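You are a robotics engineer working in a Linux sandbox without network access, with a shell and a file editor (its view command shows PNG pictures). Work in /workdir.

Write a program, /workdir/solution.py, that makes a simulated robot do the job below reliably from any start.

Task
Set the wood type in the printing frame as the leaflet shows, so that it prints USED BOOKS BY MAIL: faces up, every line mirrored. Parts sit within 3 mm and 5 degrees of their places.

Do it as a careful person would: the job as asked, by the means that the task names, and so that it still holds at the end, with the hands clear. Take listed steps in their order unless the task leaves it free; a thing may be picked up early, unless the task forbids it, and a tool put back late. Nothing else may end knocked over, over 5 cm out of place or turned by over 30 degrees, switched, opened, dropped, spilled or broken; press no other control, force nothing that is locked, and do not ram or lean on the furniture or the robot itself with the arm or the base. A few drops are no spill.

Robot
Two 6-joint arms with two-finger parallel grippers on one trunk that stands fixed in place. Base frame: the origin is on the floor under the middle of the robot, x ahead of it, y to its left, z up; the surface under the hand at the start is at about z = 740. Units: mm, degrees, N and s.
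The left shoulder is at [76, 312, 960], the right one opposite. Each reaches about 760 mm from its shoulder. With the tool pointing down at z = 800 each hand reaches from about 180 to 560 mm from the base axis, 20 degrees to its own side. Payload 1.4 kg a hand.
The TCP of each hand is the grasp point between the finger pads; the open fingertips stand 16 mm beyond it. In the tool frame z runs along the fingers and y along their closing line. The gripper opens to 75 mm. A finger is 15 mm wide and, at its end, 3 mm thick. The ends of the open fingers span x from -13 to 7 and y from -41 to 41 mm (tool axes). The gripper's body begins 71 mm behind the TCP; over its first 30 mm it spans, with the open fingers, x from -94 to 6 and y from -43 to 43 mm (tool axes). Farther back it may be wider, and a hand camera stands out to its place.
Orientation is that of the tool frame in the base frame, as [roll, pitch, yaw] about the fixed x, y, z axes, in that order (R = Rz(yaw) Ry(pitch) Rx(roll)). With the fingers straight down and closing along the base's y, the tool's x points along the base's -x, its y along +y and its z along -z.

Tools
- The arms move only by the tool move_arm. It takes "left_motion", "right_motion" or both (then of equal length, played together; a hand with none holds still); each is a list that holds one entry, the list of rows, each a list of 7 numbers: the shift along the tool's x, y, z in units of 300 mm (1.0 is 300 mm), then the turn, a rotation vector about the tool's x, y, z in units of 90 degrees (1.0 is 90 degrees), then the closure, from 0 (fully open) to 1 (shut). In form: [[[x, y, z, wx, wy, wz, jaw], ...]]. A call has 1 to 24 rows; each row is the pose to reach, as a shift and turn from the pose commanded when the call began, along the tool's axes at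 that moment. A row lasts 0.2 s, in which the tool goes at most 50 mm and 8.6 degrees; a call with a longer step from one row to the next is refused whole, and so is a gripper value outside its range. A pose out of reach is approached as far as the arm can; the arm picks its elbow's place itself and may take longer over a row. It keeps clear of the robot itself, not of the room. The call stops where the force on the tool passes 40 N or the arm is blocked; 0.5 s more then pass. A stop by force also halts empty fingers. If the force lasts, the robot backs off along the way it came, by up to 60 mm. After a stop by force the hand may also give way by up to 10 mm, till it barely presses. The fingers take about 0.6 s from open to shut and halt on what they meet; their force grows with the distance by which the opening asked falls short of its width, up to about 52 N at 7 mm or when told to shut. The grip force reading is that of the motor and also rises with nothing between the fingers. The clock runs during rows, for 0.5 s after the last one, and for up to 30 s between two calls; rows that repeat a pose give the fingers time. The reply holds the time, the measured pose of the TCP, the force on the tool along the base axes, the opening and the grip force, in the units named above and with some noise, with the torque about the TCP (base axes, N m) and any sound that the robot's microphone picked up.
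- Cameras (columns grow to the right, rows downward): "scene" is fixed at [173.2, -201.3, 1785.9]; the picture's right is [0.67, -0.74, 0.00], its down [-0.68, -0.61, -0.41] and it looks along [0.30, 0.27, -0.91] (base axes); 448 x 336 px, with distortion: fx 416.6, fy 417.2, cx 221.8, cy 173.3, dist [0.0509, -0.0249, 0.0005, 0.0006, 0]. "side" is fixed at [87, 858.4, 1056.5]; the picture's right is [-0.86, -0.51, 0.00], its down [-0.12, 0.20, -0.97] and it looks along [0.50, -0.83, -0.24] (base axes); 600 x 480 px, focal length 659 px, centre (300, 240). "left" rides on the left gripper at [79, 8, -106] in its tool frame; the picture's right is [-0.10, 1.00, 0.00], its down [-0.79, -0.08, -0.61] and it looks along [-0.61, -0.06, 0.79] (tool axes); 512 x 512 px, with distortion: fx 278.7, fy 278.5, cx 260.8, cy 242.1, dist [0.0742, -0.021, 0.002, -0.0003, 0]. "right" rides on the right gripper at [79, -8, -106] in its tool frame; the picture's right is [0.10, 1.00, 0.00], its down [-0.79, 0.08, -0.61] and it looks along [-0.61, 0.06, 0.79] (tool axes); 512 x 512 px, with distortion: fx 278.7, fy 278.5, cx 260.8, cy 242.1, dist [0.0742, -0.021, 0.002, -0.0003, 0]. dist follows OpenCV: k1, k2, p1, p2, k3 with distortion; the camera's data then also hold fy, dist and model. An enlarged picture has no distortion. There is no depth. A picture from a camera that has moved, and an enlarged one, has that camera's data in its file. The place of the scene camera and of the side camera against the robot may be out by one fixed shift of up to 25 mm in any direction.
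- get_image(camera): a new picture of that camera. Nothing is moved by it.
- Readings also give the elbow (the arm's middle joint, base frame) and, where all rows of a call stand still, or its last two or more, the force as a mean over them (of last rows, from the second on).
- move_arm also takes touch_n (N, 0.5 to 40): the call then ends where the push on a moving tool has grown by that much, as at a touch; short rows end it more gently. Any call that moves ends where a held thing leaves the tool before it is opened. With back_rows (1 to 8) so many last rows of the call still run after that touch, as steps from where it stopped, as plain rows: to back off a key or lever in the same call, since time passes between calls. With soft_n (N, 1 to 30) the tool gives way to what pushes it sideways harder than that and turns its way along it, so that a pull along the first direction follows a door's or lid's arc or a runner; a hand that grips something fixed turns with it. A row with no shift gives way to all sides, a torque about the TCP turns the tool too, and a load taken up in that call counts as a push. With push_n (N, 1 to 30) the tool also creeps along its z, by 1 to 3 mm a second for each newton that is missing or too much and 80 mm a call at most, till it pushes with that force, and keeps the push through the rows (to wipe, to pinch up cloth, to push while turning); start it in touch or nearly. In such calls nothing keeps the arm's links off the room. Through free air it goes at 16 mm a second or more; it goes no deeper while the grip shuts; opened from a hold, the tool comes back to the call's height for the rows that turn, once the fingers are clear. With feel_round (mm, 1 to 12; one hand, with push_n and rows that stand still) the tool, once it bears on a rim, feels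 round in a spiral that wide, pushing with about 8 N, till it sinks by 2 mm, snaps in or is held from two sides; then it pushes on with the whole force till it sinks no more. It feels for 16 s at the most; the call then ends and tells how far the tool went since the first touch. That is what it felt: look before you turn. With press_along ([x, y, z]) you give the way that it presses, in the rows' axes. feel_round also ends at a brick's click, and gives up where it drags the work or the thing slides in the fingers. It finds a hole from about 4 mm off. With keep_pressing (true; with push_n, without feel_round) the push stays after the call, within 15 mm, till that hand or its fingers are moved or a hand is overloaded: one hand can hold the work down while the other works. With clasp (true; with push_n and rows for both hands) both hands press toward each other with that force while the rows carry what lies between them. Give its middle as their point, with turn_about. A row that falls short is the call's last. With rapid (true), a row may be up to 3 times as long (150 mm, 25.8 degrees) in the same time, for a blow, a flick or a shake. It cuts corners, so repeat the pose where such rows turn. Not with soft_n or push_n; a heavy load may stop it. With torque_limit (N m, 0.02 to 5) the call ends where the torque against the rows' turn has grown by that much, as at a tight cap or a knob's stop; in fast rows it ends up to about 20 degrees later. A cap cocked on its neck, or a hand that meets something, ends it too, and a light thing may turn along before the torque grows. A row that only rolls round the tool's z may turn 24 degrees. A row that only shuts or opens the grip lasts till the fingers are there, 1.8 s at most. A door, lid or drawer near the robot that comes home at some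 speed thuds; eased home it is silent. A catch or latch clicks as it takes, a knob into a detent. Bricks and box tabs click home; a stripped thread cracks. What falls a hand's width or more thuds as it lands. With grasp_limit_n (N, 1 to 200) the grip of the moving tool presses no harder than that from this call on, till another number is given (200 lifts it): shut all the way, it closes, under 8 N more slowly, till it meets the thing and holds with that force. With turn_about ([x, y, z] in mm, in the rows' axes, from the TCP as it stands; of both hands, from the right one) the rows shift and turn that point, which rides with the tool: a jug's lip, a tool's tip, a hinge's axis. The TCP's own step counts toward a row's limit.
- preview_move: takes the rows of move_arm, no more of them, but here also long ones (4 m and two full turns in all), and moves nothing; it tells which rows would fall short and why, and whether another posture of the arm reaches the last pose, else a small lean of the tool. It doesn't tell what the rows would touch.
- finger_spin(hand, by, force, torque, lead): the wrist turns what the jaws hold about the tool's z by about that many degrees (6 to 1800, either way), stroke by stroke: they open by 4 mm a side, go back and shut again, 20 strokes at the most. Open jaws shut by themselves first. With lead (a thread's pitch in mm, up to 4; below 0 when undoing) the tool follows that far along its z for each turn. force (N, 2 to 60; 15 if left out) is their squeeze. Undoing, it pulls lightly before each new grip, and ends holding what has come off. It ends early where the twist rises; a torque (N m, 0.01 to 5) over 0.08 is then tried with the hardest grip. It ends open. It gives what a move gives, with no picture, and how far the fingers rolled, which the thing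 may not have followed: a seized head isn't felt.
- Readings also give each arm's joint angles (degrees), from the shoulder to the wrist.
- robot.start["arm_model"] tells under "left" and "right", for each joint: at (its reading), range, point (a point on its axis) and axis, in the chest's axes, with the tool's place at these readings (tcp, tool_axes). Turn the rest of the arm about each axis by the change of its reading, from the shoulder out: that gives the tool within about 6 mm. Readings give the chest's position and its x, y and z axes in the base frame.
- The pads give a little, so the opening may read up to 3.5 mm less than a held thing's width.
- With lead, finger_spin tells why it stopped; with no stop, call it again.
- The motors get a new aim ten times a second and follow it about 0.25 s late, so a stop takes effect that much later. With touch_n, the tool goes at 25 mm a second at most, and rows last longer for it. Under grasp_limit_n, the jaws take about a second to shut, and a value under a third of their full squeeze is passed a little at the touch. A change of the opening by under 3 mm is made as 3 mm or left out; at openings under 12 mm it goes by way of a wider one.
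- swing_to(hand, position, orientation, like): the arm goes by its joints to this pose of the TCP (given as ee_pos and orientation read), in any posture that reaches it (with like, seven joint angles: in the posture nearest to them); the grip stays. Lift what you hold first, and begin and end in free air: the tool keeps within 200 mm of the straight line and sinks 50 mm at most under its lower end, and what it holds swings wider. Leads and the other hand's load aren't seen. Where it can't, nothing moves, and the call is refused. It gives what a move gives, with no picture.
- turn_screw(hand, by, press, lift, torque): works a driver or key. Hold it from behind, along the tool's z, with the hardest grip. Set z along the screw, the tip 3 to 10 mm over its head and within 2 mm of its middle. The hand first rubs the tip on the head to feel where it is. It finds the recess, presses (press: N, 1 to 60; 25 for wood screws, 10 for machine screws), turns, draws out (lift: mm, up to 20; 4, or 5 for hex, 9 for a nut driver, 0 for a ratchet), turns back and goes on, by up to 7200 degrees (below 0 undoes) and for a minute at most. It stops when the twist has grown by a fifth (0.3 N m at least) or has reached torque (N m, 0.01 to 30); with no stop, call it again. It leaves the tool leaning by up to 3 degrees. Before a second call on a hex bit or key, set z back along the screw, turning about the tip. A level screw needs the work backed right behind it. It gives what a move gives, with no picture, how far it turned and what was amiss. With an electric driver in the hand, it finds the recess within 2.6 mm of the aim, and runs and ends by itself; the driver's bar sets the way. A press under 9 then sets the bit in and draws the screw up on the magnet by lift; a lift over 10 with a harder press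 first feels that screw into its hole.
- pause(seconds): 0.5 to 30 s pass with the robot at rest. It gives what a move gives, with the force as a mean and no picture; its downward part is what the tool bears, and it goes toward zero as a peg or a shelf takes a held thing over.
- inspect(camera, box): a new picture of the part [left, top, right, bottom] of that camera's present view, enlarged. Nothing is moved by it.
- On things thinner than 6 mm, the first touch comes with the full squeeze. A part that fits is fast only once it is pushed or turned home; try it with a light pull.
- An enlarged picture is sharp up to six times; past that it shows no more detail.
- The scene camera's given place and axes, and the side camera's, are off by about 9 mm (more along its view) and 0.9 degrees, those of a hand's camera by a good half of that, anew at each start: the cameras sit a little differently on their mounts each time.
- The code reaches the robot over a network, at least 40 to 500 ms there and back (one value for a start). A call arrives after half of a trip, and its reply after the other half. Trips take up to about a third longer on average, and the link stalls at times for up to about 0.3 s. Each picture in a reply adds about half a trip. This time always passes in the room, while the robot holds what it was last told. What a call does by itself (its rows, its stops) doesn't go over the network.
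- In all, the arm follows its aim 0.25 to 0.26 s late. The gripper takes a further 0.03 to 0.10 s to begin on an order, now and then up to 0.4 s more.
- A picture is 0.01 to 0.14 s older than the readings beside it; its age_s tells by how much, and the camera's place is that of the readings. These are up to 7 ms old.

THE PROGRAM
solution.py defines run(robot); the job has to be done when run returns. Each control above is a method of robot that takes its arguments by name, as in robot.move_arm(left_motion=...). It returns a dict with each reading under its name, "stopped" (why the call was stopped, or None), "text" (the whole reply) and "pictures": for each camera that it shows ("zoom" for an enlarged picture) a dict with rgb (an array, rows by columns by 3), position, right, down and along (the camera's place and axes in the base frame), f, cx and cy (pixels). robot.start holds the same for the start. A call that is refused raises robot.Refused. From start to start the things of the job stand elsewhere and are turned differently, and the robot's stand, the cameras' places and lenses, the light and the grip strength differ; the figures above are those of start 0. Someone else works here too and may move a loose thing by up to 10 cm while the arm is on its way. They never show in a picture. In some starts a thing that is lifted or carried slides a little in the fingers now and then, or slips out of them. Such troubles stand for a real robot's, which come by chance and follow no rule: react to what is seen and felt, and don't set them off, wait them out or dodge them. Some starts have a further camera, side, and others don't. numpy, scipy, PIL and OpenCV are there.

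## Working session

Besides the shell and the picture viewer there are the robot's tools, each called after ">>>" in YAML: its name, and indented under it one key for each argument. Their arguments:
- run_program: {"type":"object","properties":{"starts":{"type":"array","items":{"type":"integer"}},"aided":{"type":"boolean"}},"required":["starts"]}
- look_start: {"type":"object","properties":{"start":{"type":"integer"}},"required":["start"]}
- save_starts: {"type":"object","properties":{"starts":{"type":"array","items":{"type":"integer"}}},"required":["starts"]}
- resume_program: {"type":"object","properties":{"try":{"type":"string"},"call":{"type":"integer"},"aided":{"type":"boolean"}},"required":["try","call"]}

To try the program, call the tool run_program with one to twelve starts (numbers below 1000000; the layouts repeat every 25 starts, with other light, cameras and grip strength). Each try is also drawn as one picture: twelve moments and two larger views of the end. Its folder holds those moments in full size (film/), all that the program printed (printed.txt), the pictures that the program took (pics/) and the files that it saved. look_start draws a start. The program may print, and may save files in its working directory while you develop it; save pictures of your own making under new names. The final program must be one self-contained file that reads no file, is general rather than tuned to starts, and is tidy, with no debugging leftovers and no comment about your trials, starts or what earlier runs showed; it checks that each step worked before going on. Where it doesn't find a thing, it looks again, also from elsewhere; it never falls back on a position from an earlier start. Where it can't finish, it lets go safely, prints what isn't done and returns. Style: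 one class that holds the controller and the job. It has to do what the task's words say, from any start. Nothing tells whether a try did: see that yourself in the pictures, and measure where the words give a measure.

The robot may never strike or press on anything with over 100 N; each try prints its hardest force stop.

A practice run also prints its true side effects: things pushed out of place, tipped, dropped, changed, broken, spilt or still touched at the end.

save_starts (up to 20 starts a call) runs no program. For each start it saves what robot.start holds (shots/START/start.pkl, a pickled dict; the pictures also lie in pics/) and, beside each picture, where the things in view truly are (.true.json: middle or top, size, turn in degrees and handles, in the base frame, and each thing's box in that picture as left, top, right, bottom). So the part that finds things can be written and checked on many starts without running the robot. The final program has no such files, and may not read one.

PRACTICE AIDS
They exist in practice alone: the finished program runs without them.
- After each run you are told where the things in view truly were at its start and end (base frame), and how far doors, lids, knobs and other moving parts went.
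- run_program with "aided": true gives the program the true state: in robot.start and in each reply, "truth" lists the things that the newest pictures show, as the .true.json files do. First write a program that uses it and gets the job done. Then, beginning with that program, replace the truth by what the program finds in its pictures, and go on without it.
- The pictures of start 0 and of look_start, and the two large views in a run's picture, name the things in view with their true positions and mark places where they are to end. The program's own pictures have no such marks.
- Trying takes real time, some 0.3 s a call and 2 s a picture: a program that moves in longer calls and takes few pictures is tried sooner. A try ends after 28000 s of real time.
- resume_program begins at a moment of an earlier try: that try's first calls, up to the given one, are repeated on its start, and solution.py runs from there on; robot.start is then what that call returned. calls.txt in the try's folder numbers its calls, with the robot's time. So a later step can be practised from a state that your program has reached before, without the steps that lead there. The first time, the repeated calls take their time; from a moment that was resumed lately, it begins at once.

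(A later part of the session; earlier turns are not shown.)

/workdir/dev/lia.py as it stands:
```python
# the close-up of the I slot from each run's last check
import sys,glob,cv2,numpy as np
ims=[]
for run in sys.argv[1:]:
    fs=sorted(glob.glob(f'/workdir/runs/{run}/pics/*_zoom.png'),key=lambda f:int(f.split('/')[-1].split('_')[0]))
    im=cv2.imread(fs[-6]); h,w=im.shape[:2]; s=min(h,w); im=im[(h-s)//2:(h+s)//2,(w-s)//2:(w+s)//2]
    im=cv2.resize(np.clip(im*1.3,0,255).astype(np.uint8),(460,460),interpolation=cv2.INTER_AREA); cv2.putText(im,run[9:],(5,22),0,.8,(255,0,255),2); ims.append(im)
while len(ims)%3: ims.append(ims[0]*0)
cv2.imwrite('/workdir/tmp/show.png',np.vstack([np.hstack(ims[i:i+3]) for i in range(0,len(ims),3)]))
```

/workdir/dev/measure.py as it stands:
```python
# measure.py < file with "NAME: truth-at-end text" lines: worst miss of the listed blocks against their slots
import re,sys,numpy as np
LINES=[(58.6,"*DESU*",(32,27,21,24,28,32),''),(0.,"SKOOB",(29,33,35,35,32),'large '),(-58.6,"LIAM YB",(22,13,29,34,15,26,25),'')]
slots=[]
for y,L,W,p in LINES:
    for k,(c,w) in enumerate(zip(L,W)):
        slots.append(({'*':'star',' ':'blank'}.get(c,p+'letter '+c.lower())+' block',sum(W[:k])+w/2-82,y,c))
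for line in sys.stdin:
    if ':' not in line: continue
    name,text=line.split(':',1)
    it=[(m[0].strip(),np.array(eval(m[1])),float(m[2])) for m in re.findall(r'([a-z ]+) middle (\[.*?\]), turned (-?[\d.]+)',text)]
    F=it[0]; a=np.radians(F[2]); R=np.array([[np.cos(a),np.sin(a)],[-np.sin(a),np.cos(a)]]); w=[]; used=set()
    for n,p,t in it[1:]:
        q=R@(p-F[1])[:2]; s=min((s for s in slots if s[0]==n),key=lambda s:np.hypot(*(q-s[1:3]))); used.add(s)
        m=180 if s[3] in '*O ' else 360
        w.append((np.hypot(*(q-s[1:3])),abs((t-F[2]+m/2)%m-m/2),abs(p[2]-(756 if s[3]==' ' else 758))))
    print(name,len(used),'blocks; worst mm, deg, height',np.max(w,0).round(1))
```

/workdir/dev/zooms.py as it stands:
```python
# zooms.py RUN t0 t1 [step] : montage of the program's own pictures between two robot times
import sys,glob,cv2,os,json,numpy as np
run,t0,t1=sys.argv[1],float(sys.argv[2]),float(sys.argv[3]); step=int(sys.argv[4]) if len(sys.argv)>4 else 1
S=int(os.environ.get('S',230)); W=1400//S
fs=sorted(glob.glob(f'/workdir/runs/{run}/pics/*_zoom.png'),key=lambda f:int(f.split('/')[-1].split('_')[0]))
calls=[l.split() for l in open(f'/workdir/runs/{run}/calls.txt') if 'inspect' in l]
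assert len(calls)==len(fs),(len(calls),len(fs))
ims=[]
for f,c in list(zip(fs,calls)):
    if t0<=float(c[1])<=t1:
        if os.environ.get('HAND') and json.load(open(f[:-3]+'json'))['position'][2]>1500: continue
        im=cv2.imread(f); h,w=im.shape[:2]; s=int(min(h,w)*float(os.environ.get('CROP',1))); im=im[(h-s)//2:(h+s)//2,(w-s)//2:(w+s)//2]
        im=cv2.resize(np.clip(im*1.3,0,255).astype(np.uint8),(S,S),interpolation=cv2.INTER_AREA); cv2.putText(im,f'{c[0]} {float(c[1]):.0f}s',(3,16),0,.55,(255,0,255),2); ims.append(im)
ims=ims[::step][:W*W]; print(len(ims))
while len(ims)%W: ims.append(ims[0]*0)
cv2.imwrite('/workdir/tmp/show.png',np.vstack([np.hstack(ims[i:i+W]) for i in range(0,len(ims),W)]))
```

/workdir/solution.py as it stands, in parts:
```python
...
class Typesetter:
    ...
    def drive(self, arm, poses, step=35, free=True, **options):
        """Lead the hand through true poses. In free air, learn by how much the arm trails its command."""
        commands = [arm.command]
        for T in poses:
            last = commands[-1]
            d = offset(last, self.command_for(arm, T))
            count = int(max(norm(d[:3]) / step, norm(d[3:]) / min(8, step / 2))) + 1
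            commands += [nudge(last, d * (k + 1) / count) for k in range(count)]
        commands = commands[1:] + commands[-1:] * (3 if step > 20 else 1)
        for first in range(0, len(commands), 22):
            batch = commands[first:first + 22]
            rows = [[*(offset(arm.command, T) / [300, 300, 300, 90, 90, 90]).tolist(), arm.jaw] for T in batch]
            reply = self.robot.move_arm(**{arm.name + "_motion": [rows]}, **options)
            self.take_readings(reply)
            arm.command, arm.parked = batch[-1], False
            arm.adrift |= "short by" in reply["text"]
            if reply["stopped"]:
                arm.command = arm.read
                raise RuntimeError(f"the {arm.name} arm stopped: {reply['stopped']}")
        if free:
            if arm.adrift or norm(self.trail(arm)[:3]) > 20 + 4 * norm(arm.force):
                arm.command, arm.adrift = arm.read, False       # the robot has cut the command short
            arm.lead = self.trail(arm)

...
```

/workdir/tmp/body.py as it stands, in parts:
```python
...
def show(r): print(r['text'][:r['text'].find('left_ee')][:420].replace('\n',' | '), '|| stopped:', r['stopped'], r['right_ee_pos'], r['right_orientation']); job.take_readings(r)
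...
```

```bash
cd /workdir && cat > tmp/t067.txt <<'EOF'
313: printing frame middle [507.0, -70.0, 749.0], turned -14.0 degrees; star block middle [585.0, -29.0, 758.0], turned -14.0 degrees; letter u block middle [556.0, -22.0, 758.0], turned -14.0 degrees; letter s block middle [531.0, -16.0, 758.0], turned -14.0 degrees; letter e block middle [509.0, -10.0, 758.0], turned -14.0 degrees; letter d block middle [485.0, -4.0, 758.0], turned -14.0 degrees; star block middle [457.0, 3.0, 758.0], turned -14.0 degrees; large letter b block middle [572.0, -86.0, 758.0], turned -14.0 degrees; large letter o block middle [504.0, -70.0, 758.0], turned -14.0 degrees; large letter o block middle [539.0, -78.0, 758.0], turned -14.0 degrees; large letter k block middle [471.0, -61.0, 758.0], turned -14.0 degrees; large letter s block middle [441.0, -54.0, 758.0], turned -14.0 degrees; letter b block middle [560.0, -144.0, 758.0], turned -14.0 degrees; letter y block middle [535.0, -137.0, 758.0], turned -14.0 degrees; blank block middle [515.0, -132.0, 756.0], turned 166.0 degrees; letter m block middle [492.0, -126.0, 758.0], turned -14.0 degrees
315: printing frame middle [519.0, -22.0, 749.0], turned 110.0 degrees; star block middle [441.0, 20.0, 758.0], turned -70.0 degrees; letter u block middle [451.0, -8.0, 758.0], turned 110.0 degrees; letter s block middle [460.0, -33.0, 758.0], turned 110.0 degrees; letter e block middle [468.0, -54.0, 758.0], turned 110.0 degrees; letter d block middle [476.0, -76.0, 758.0], turned 110.0 degrees; star block middle [487.0, -104.0, 758.0], turned -70.0 degrees; large letter b block middle [496.0, 40.0, 758.0], turned 111.0 degrees; large letter o block middle [521.0, -24.0, 758.0], turned -70.0 degrees; large letter o block middle [508.0,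 8.0, 758.0], turned -69.0 degrees; large letter k block middle [533.0, -57.0, 758.0], turned 110.0 degrees; large letter s block middle [544.0, -86.0, 758.0], turned 110.0 degrees; letter b block middle [549.0, 64.0, 758.0], turned 110.0 degrees; letter y block middle [558.0, 40.0, 758.0], turned 110.0 degrees; blank block middle [566.0, 21.0, 756.0], turned -70.0 degrees; letter m block middle [574.0, -2.0, 758.0], turned 110.0 degrees
316: printing frame middle [486.0, -43.0, 749.0], turned -59.0 degrees; star block middle [501.0, 44.0, 758.0], turned -59.0 degrees; letter u block middle [554.0, -43.0, 758.0], turned -59.0 degrees; letter s block middle [541.0, -21.0, 758.0], turned -59.0 degrees; letter e block middle [529.0, -1.0, 758.0], turned -59.0 degrees; letter d block middle [516.0, 19.0, 758.0], turned -59.0 degrees; star block middle [570.0, -69.0, 758.0], turned -59.0 degrees; large letter b block middle [521.0, -100.0, 758.0], turned -59.0 degrees; large letter o block middle [484.0, -41.0, 758.0], turned -59.0 degrees; large letter o block middle [503.0, -71.0, 758.0], turned -59.0 degrees; large letter k block middle [466.0, -12.0, 758.0], turned -59.0 degrees; large letter s block middle [450.0, 15.0, 758.0], turned -59.0 degrees; letter b block middle [471.0, -133.0, 758.0], turned -59.0 degrees; letter y block middle [458.0, -111.0, 758.0], turned -59.0 degrees; blank block middle [447.0, -93.0, 756.0], turned -59.0 degrees; letter m block middle [434.0, -72.0, 758.0], turned -59.0 degrees
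318: printing frame middle [500.0, -58.0, 749.0], turned 14.0 degrees; star block middle [421.0, -18.0, 758.0], turned -166.0 degrees; letter u block middle [520.0, 7.0, 758.0], turned 14.0 degrees; letter s block middle [495.0, 1.0, 758.0], turned 14.0 degrees; letter e block middle [473.0, -5.0, 758.0], turned 14.0 degrees; letter d block middle [450.0, -10.0, 758.0], turned 14.0 degrees; star block middle [549.0, 15.0, 758.0], turned -166.0 degrees; large letter b block middle [565.0, -42.0, 758.0], turned 14.0 degrees; large letter o block middle [497.0, -59.0, 758.0], turned -166.0 degrees; large letter o block middle [532.0, -51.0, 758.0], turned -167.0 degrees; large letter k block middle [464.0, -67.0, 758.0], turned 14.0 degrees; large letter s block middle [434.0, -74.0, 758.0], turned 14.0 degrees; letter b block middle [581.0, -99.0, 758.0], turned 14.0 degrees; letter y block middle [556.0, -105.0, 758.0], turned 14.0 degrees; blank block middle [536.0, -109.0, 756.0], turned 14.0 degrees; letter m block middle [512.0, -115.0, 758.0], turned 14.0 degrees
320: printing frame middle [496.0, -33.0, 749.0], turned 32.0 degrees; star block middle [520.0, 52.0, 758.0], turned -148.0 degrees; letter u block middle [495.0, 36.0, 758.0], turned 32.0 degrees; letter s block middle [473.0, 22.0, 758.0], turned 32.0 degrees; letter e block middle [454.0, 10.0, 758.0], turned 32.0 degrees; letter d block middle [433.0, -2.0, 758.0], turned 32.0 degrees; star block middle [408.0, -18.0, 758.0], turned -148.0 degrees; large letter b block middle [553.0, 2.0, 758.0], turned 32.0 degrees; large letter o block middle [524.0, -16.0, 758.0], turned -149.0 degrees; large letter o block middle [493.0, -34.0, 758.0], turned -148.0 degrees; large letter k block middle [464.0, -52.0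, 758.0], turned 32.0 degrees; large letter s block middle [437.0, -68.0, 758.0], turned 32.0 degrees; letter b block middle [585.0, -47.0, 758.0], turned 32.0 degrees; letter y block middle [563.0, -60.0, 758.0], turned 32.0 degrees; blank block middle [546.0, -71.0, 756.0], turned -148.0 degrees; letter m block middle [525.0, -84.0, 758.0], turned 32.0 degrees
322: printing frame middle [546.0, -37.0, 749.0], turned -74.0 degrees; star block middle [584.0, 43.0, 758.0], turned -74.0 degrees; letter u block middle [612.0, -55.0, 758.0], turned -74.0 degrees; letter s block middle [605.0, -30.0, 758.0], turned -74.0 degrees; letter e block middle [599.0, -8.0, 758.0], turned -74.0 degrees; letter d block middle [592.0, 15.0, 758.0], turned -74.0 degrees; star block middle [621.0, -84.0, 758.0], turned -74.0 degrees; large letter b block middle [564.0, -100.0, 758.0], turned -74.0 degrees; large letter o block middle [545.0, -34.0, 758.0], turned -74.0 degrees; large letter o block middle [555.0, -68.0, 758.0], turned -74.0 degrees; large letter k block middle [535.0, -2.0, 758.0], turned -74.0 degrees; large letter s block middle [527.0, 28.0, 758.0], turned -74.0 degrees; letter b block middle [509.0, -121.0, 758.0], turned -74.0 degrees; letter y block middle [502.0, -97.0, 758.0], turned -74.0 degrees; blank block middle [497.0, -77.0, 756.0], turned -74.0 degrees; letter m block middle [490.0, -53.0, 758.0], turned -74.0 degrees
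323: printing frame middle [514.0, 35.0, 749.0], turned -12.0 degrees; star block middle [461.0, 106.0, 758.0], turned -12.0 degrees; letter u block middle [561.0, 85.0, 758.0], turned -12.0 degrees; letter s block middle [535.0, 91.0, 758.0], turned -12.0 degrees; letter e block middle [513.0, 95.0, 758.0], turned -12.0 degrees; letter d block middle [490.0, 100.0, 758.0], turned -12.0 degrees; star block middle [590.0, 79.0, 758.0], turned -12.0 degrees; large letter b block middle [579.0, 22.0, 758.0], turned -12.0 degrees; large letter o block middle [546.0, 29.0, 758.0], turned -12.0 degrees; large letter o block middle [511.0, 36.0, 758.0], turned -12.0 degrees; large letter k block middle [478.0, 43.0, 758.0], turned -12.0 degrees; large letter s block middle [447.0, 49.0, 758.0], turned -12.0 degrees; letter b block middle [569.0, -37.0, 758.0], turned -12.0 degrees; letter y block middle [544.0, -31.0, 758.0], turned -12.0 degrees; blank block middle [524.0, -27.0, 756.0], turned -12.0 degrees; letter m block middle [500.0, -21.0, 758.0], turned -12.0 degrees
EOF
python3 dev/measure.py < tmp/t067.txt; python3 dev/lia.py 067_start313 067_start315 067_start316 067_start318 067_start320 067_start322 067_start323; python3 - <<'EOF'
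import glob,json
run='067_start320'
fs=sorted(glob.glob(f'runs/{run}/pics/*_zoom.png'),key=lambda f:int(f.split('/')[-1].split('_')[0]))
calls=[l.split() for l in open(f'runs/{run}/calls.txt') if 'inspect' in l]
print([(c[0],c[1]) for f,c in zip(fs,calls) if json.load(open(f[:-3]+'json'))['position'][2]>1500])
EOF
```

```text
313 15 blocks; worst mm, deg, height [1. 0. 0.]
315 15 blocks; worst mm, deg, height [2. 1. 0.]
316 15 blocks; worst mm, deg, height [1.5 0.  0. ]
318 15 blocks; worst mm, deg, height [1.2 1.  0. ]
320 15 blocks; worst mm, deg, height [1.9 1.  0. ]
322 15 blocks; worst mm, deg, height [1.6 0.  0. ]
323 15 blocks; worst mm, deg, height [1.4 0.  0. ]
[('23', '27.4'), ('24', '28.1'), ('57', '121.5'), ('66', '140.1'), ('67', '140.6'), ('120', '263.8'), ('121', '264.4'), ('122', '264.7'), ('123', '265.0'), ('124', '265.2'), ('125', '267.0'), ('126', '268.2'), ('127', '269.6'), ('128', '270.9'), ('129', '271.1'), ('130', '271.7'), ('131', '272.3'), ('132', '272.7'), ('133', '273.2'), ('729', '1360.4'), ('762', '1438.0'), ('796', '1489.9'), ('797', '1494.4'), ('798', '1498.5'), ('799', '1498.7')]
```

View /workdir/tmp/show.png

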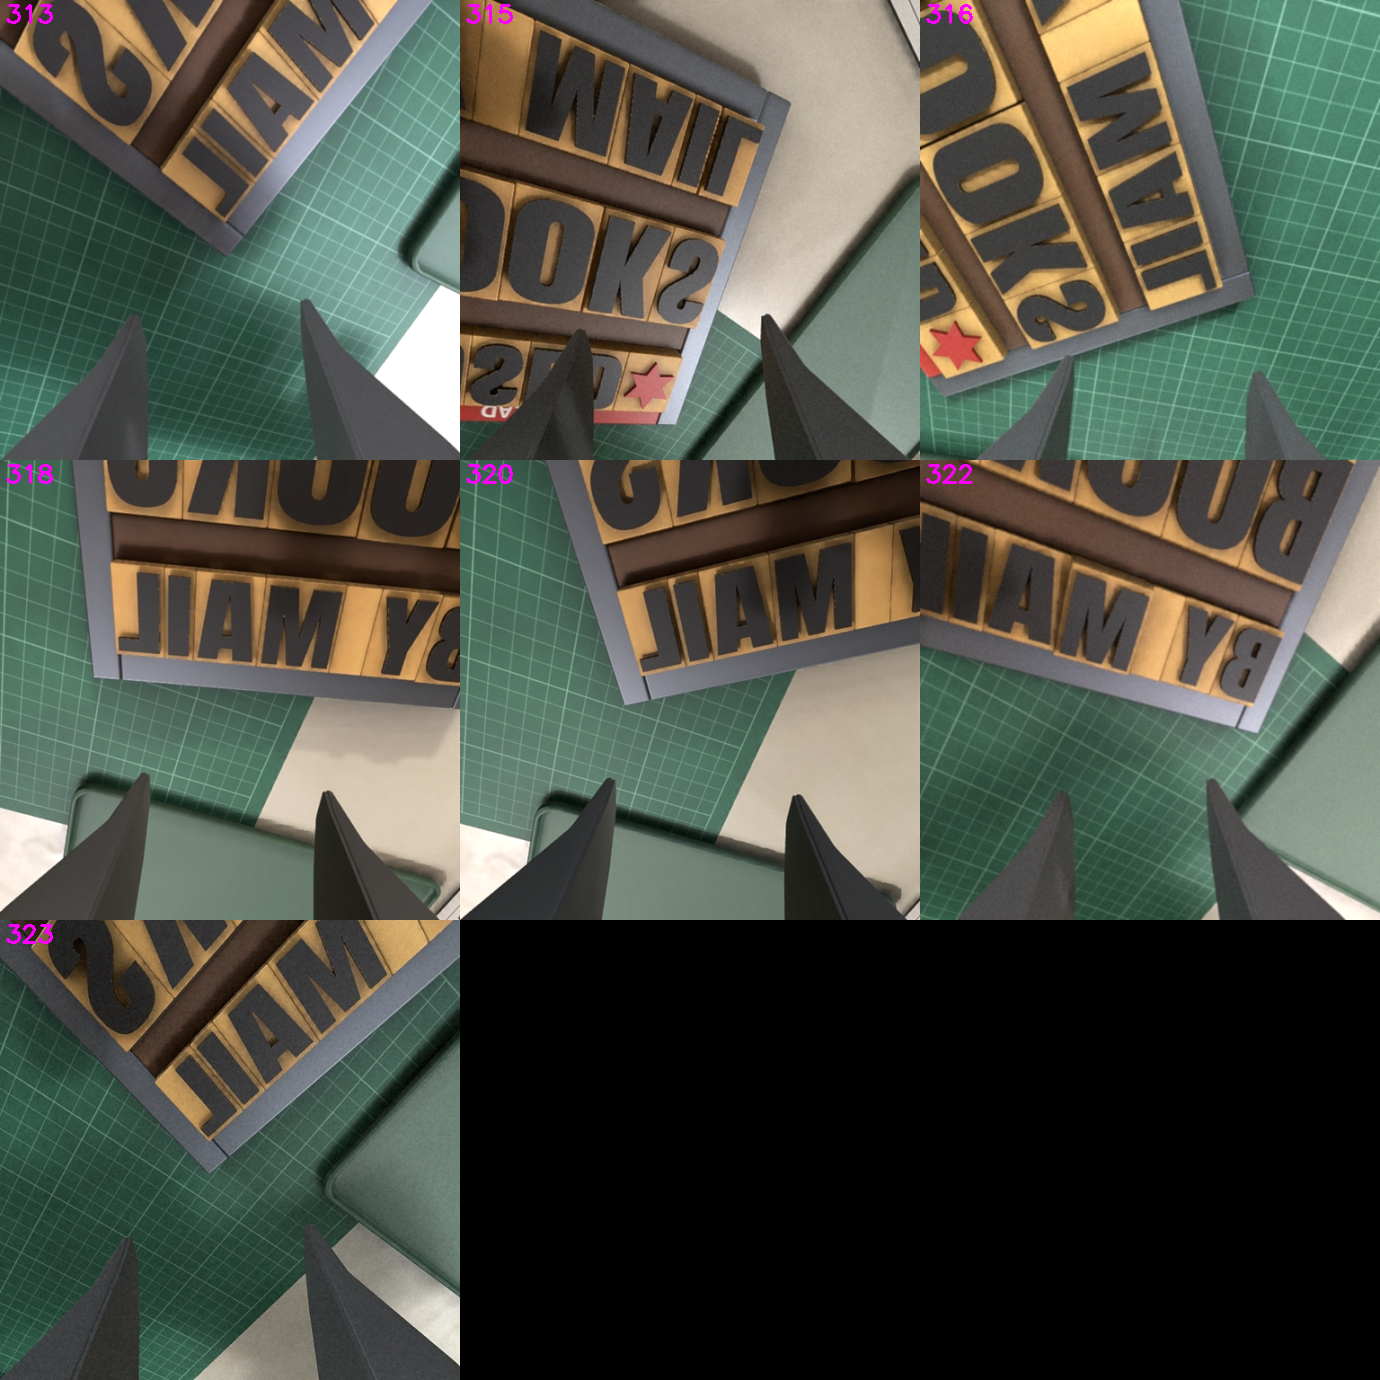

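```bash
cd /workdir && S=280 python3 dev/zooms.py 067_start320 100 141 && cp tmp/show.png tmp/a.png && python3 - <<'EOF'
import glob,cv2,numpy as np
fs=sorted(glob.glob('runs/067_start322/pics/*_zoom.png'),key=lambda f:int(f.split('/')[-1].split('_')[0]))[-10:-5]
ims=[]
for f in fs:
    im=cv2.imread(f); im=cv2.resize(np.clip(im*1.3,0,255).astype(np.uint8),(280,280),interpolation=cv2.INTER_AREA); cv2.putText(im,'322',(3,16),0,.55,(255,0,255),2); ims.append(im)
cv2.imwrite('tmp/show.png',np.vstack([cv2.imread('tmp/a.png'),np.hstack(ims)]))
EOF
sed -n '55,68p;762,797p' runs/067_start320/calls.txt | sed 's/move_arm/m/;s/inspect/I/' | tr '\n' '|'; cmp solution.py tmp/solution_062.py && cmp solution.py runs/067_start320/solution.py && echo final-in-place
```

```text
7
55 118.3 s m|56 121.3 s m|57 121.5 s I|58 123.0 s m|59 128.1 s m|60 130.2 s m|61 130.3 s I|62 131.7 s m|63 132.8 s m|64 137.9 s m|65 139.9 s m|66 140.1 s I|67 140.6 s I|68 142.2 s m|762 1438.0 s I|763 1444.3 s m|764 1449.4 s m|765 1449.5 s I|766 1451.4 s m|767 1452.8 s m|768 1454.4 s m|769 1455.6 s m|770 1456.7 s m|771 1457.9 s m|772 1459.2 s m|773 1460.2 s m|774 1461.5 s m|775 1462.5 s m|776 1463.8 s m|777 1464.8 s m|778 1465.9 s m|779 1466.9 s m|780 1468.3 s m|781 1469.4 s m|782 1470.6 s m|783 1471.9 s m|784 1472.9 s m|785 1474.0 s m|786 1475.3 s m|787 1476.5 s m|788 1477.8 s m|789 1479.3 s m|790 1480.3 s m|791 1481.3 s m|792 1482.2 s m|793 1483.6 s m|794 1488.7 s m|795 1489.8 s m|796 1489.9 s I|797 1494.4 s I|final-in-place
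```

View /workdir/tmp/show.png

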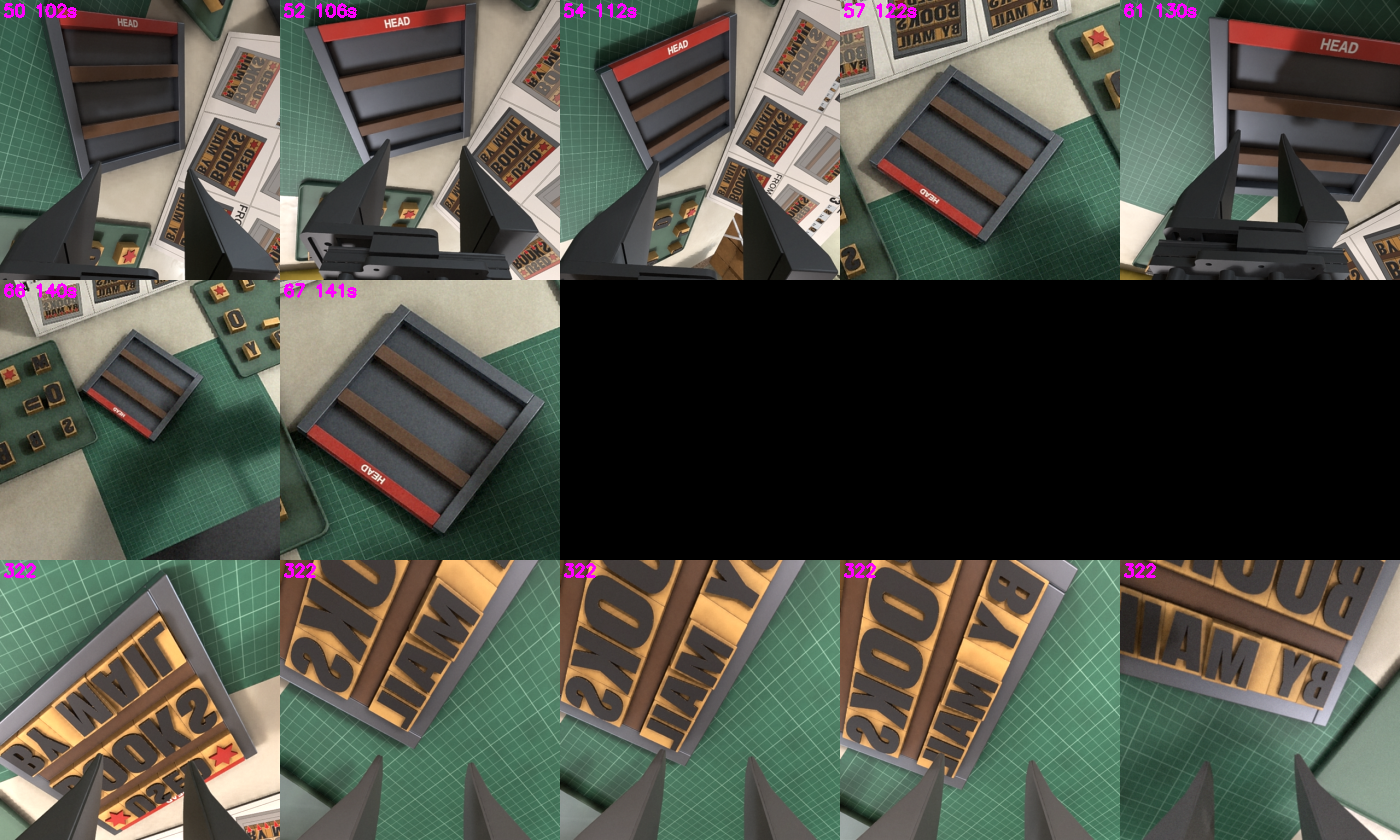

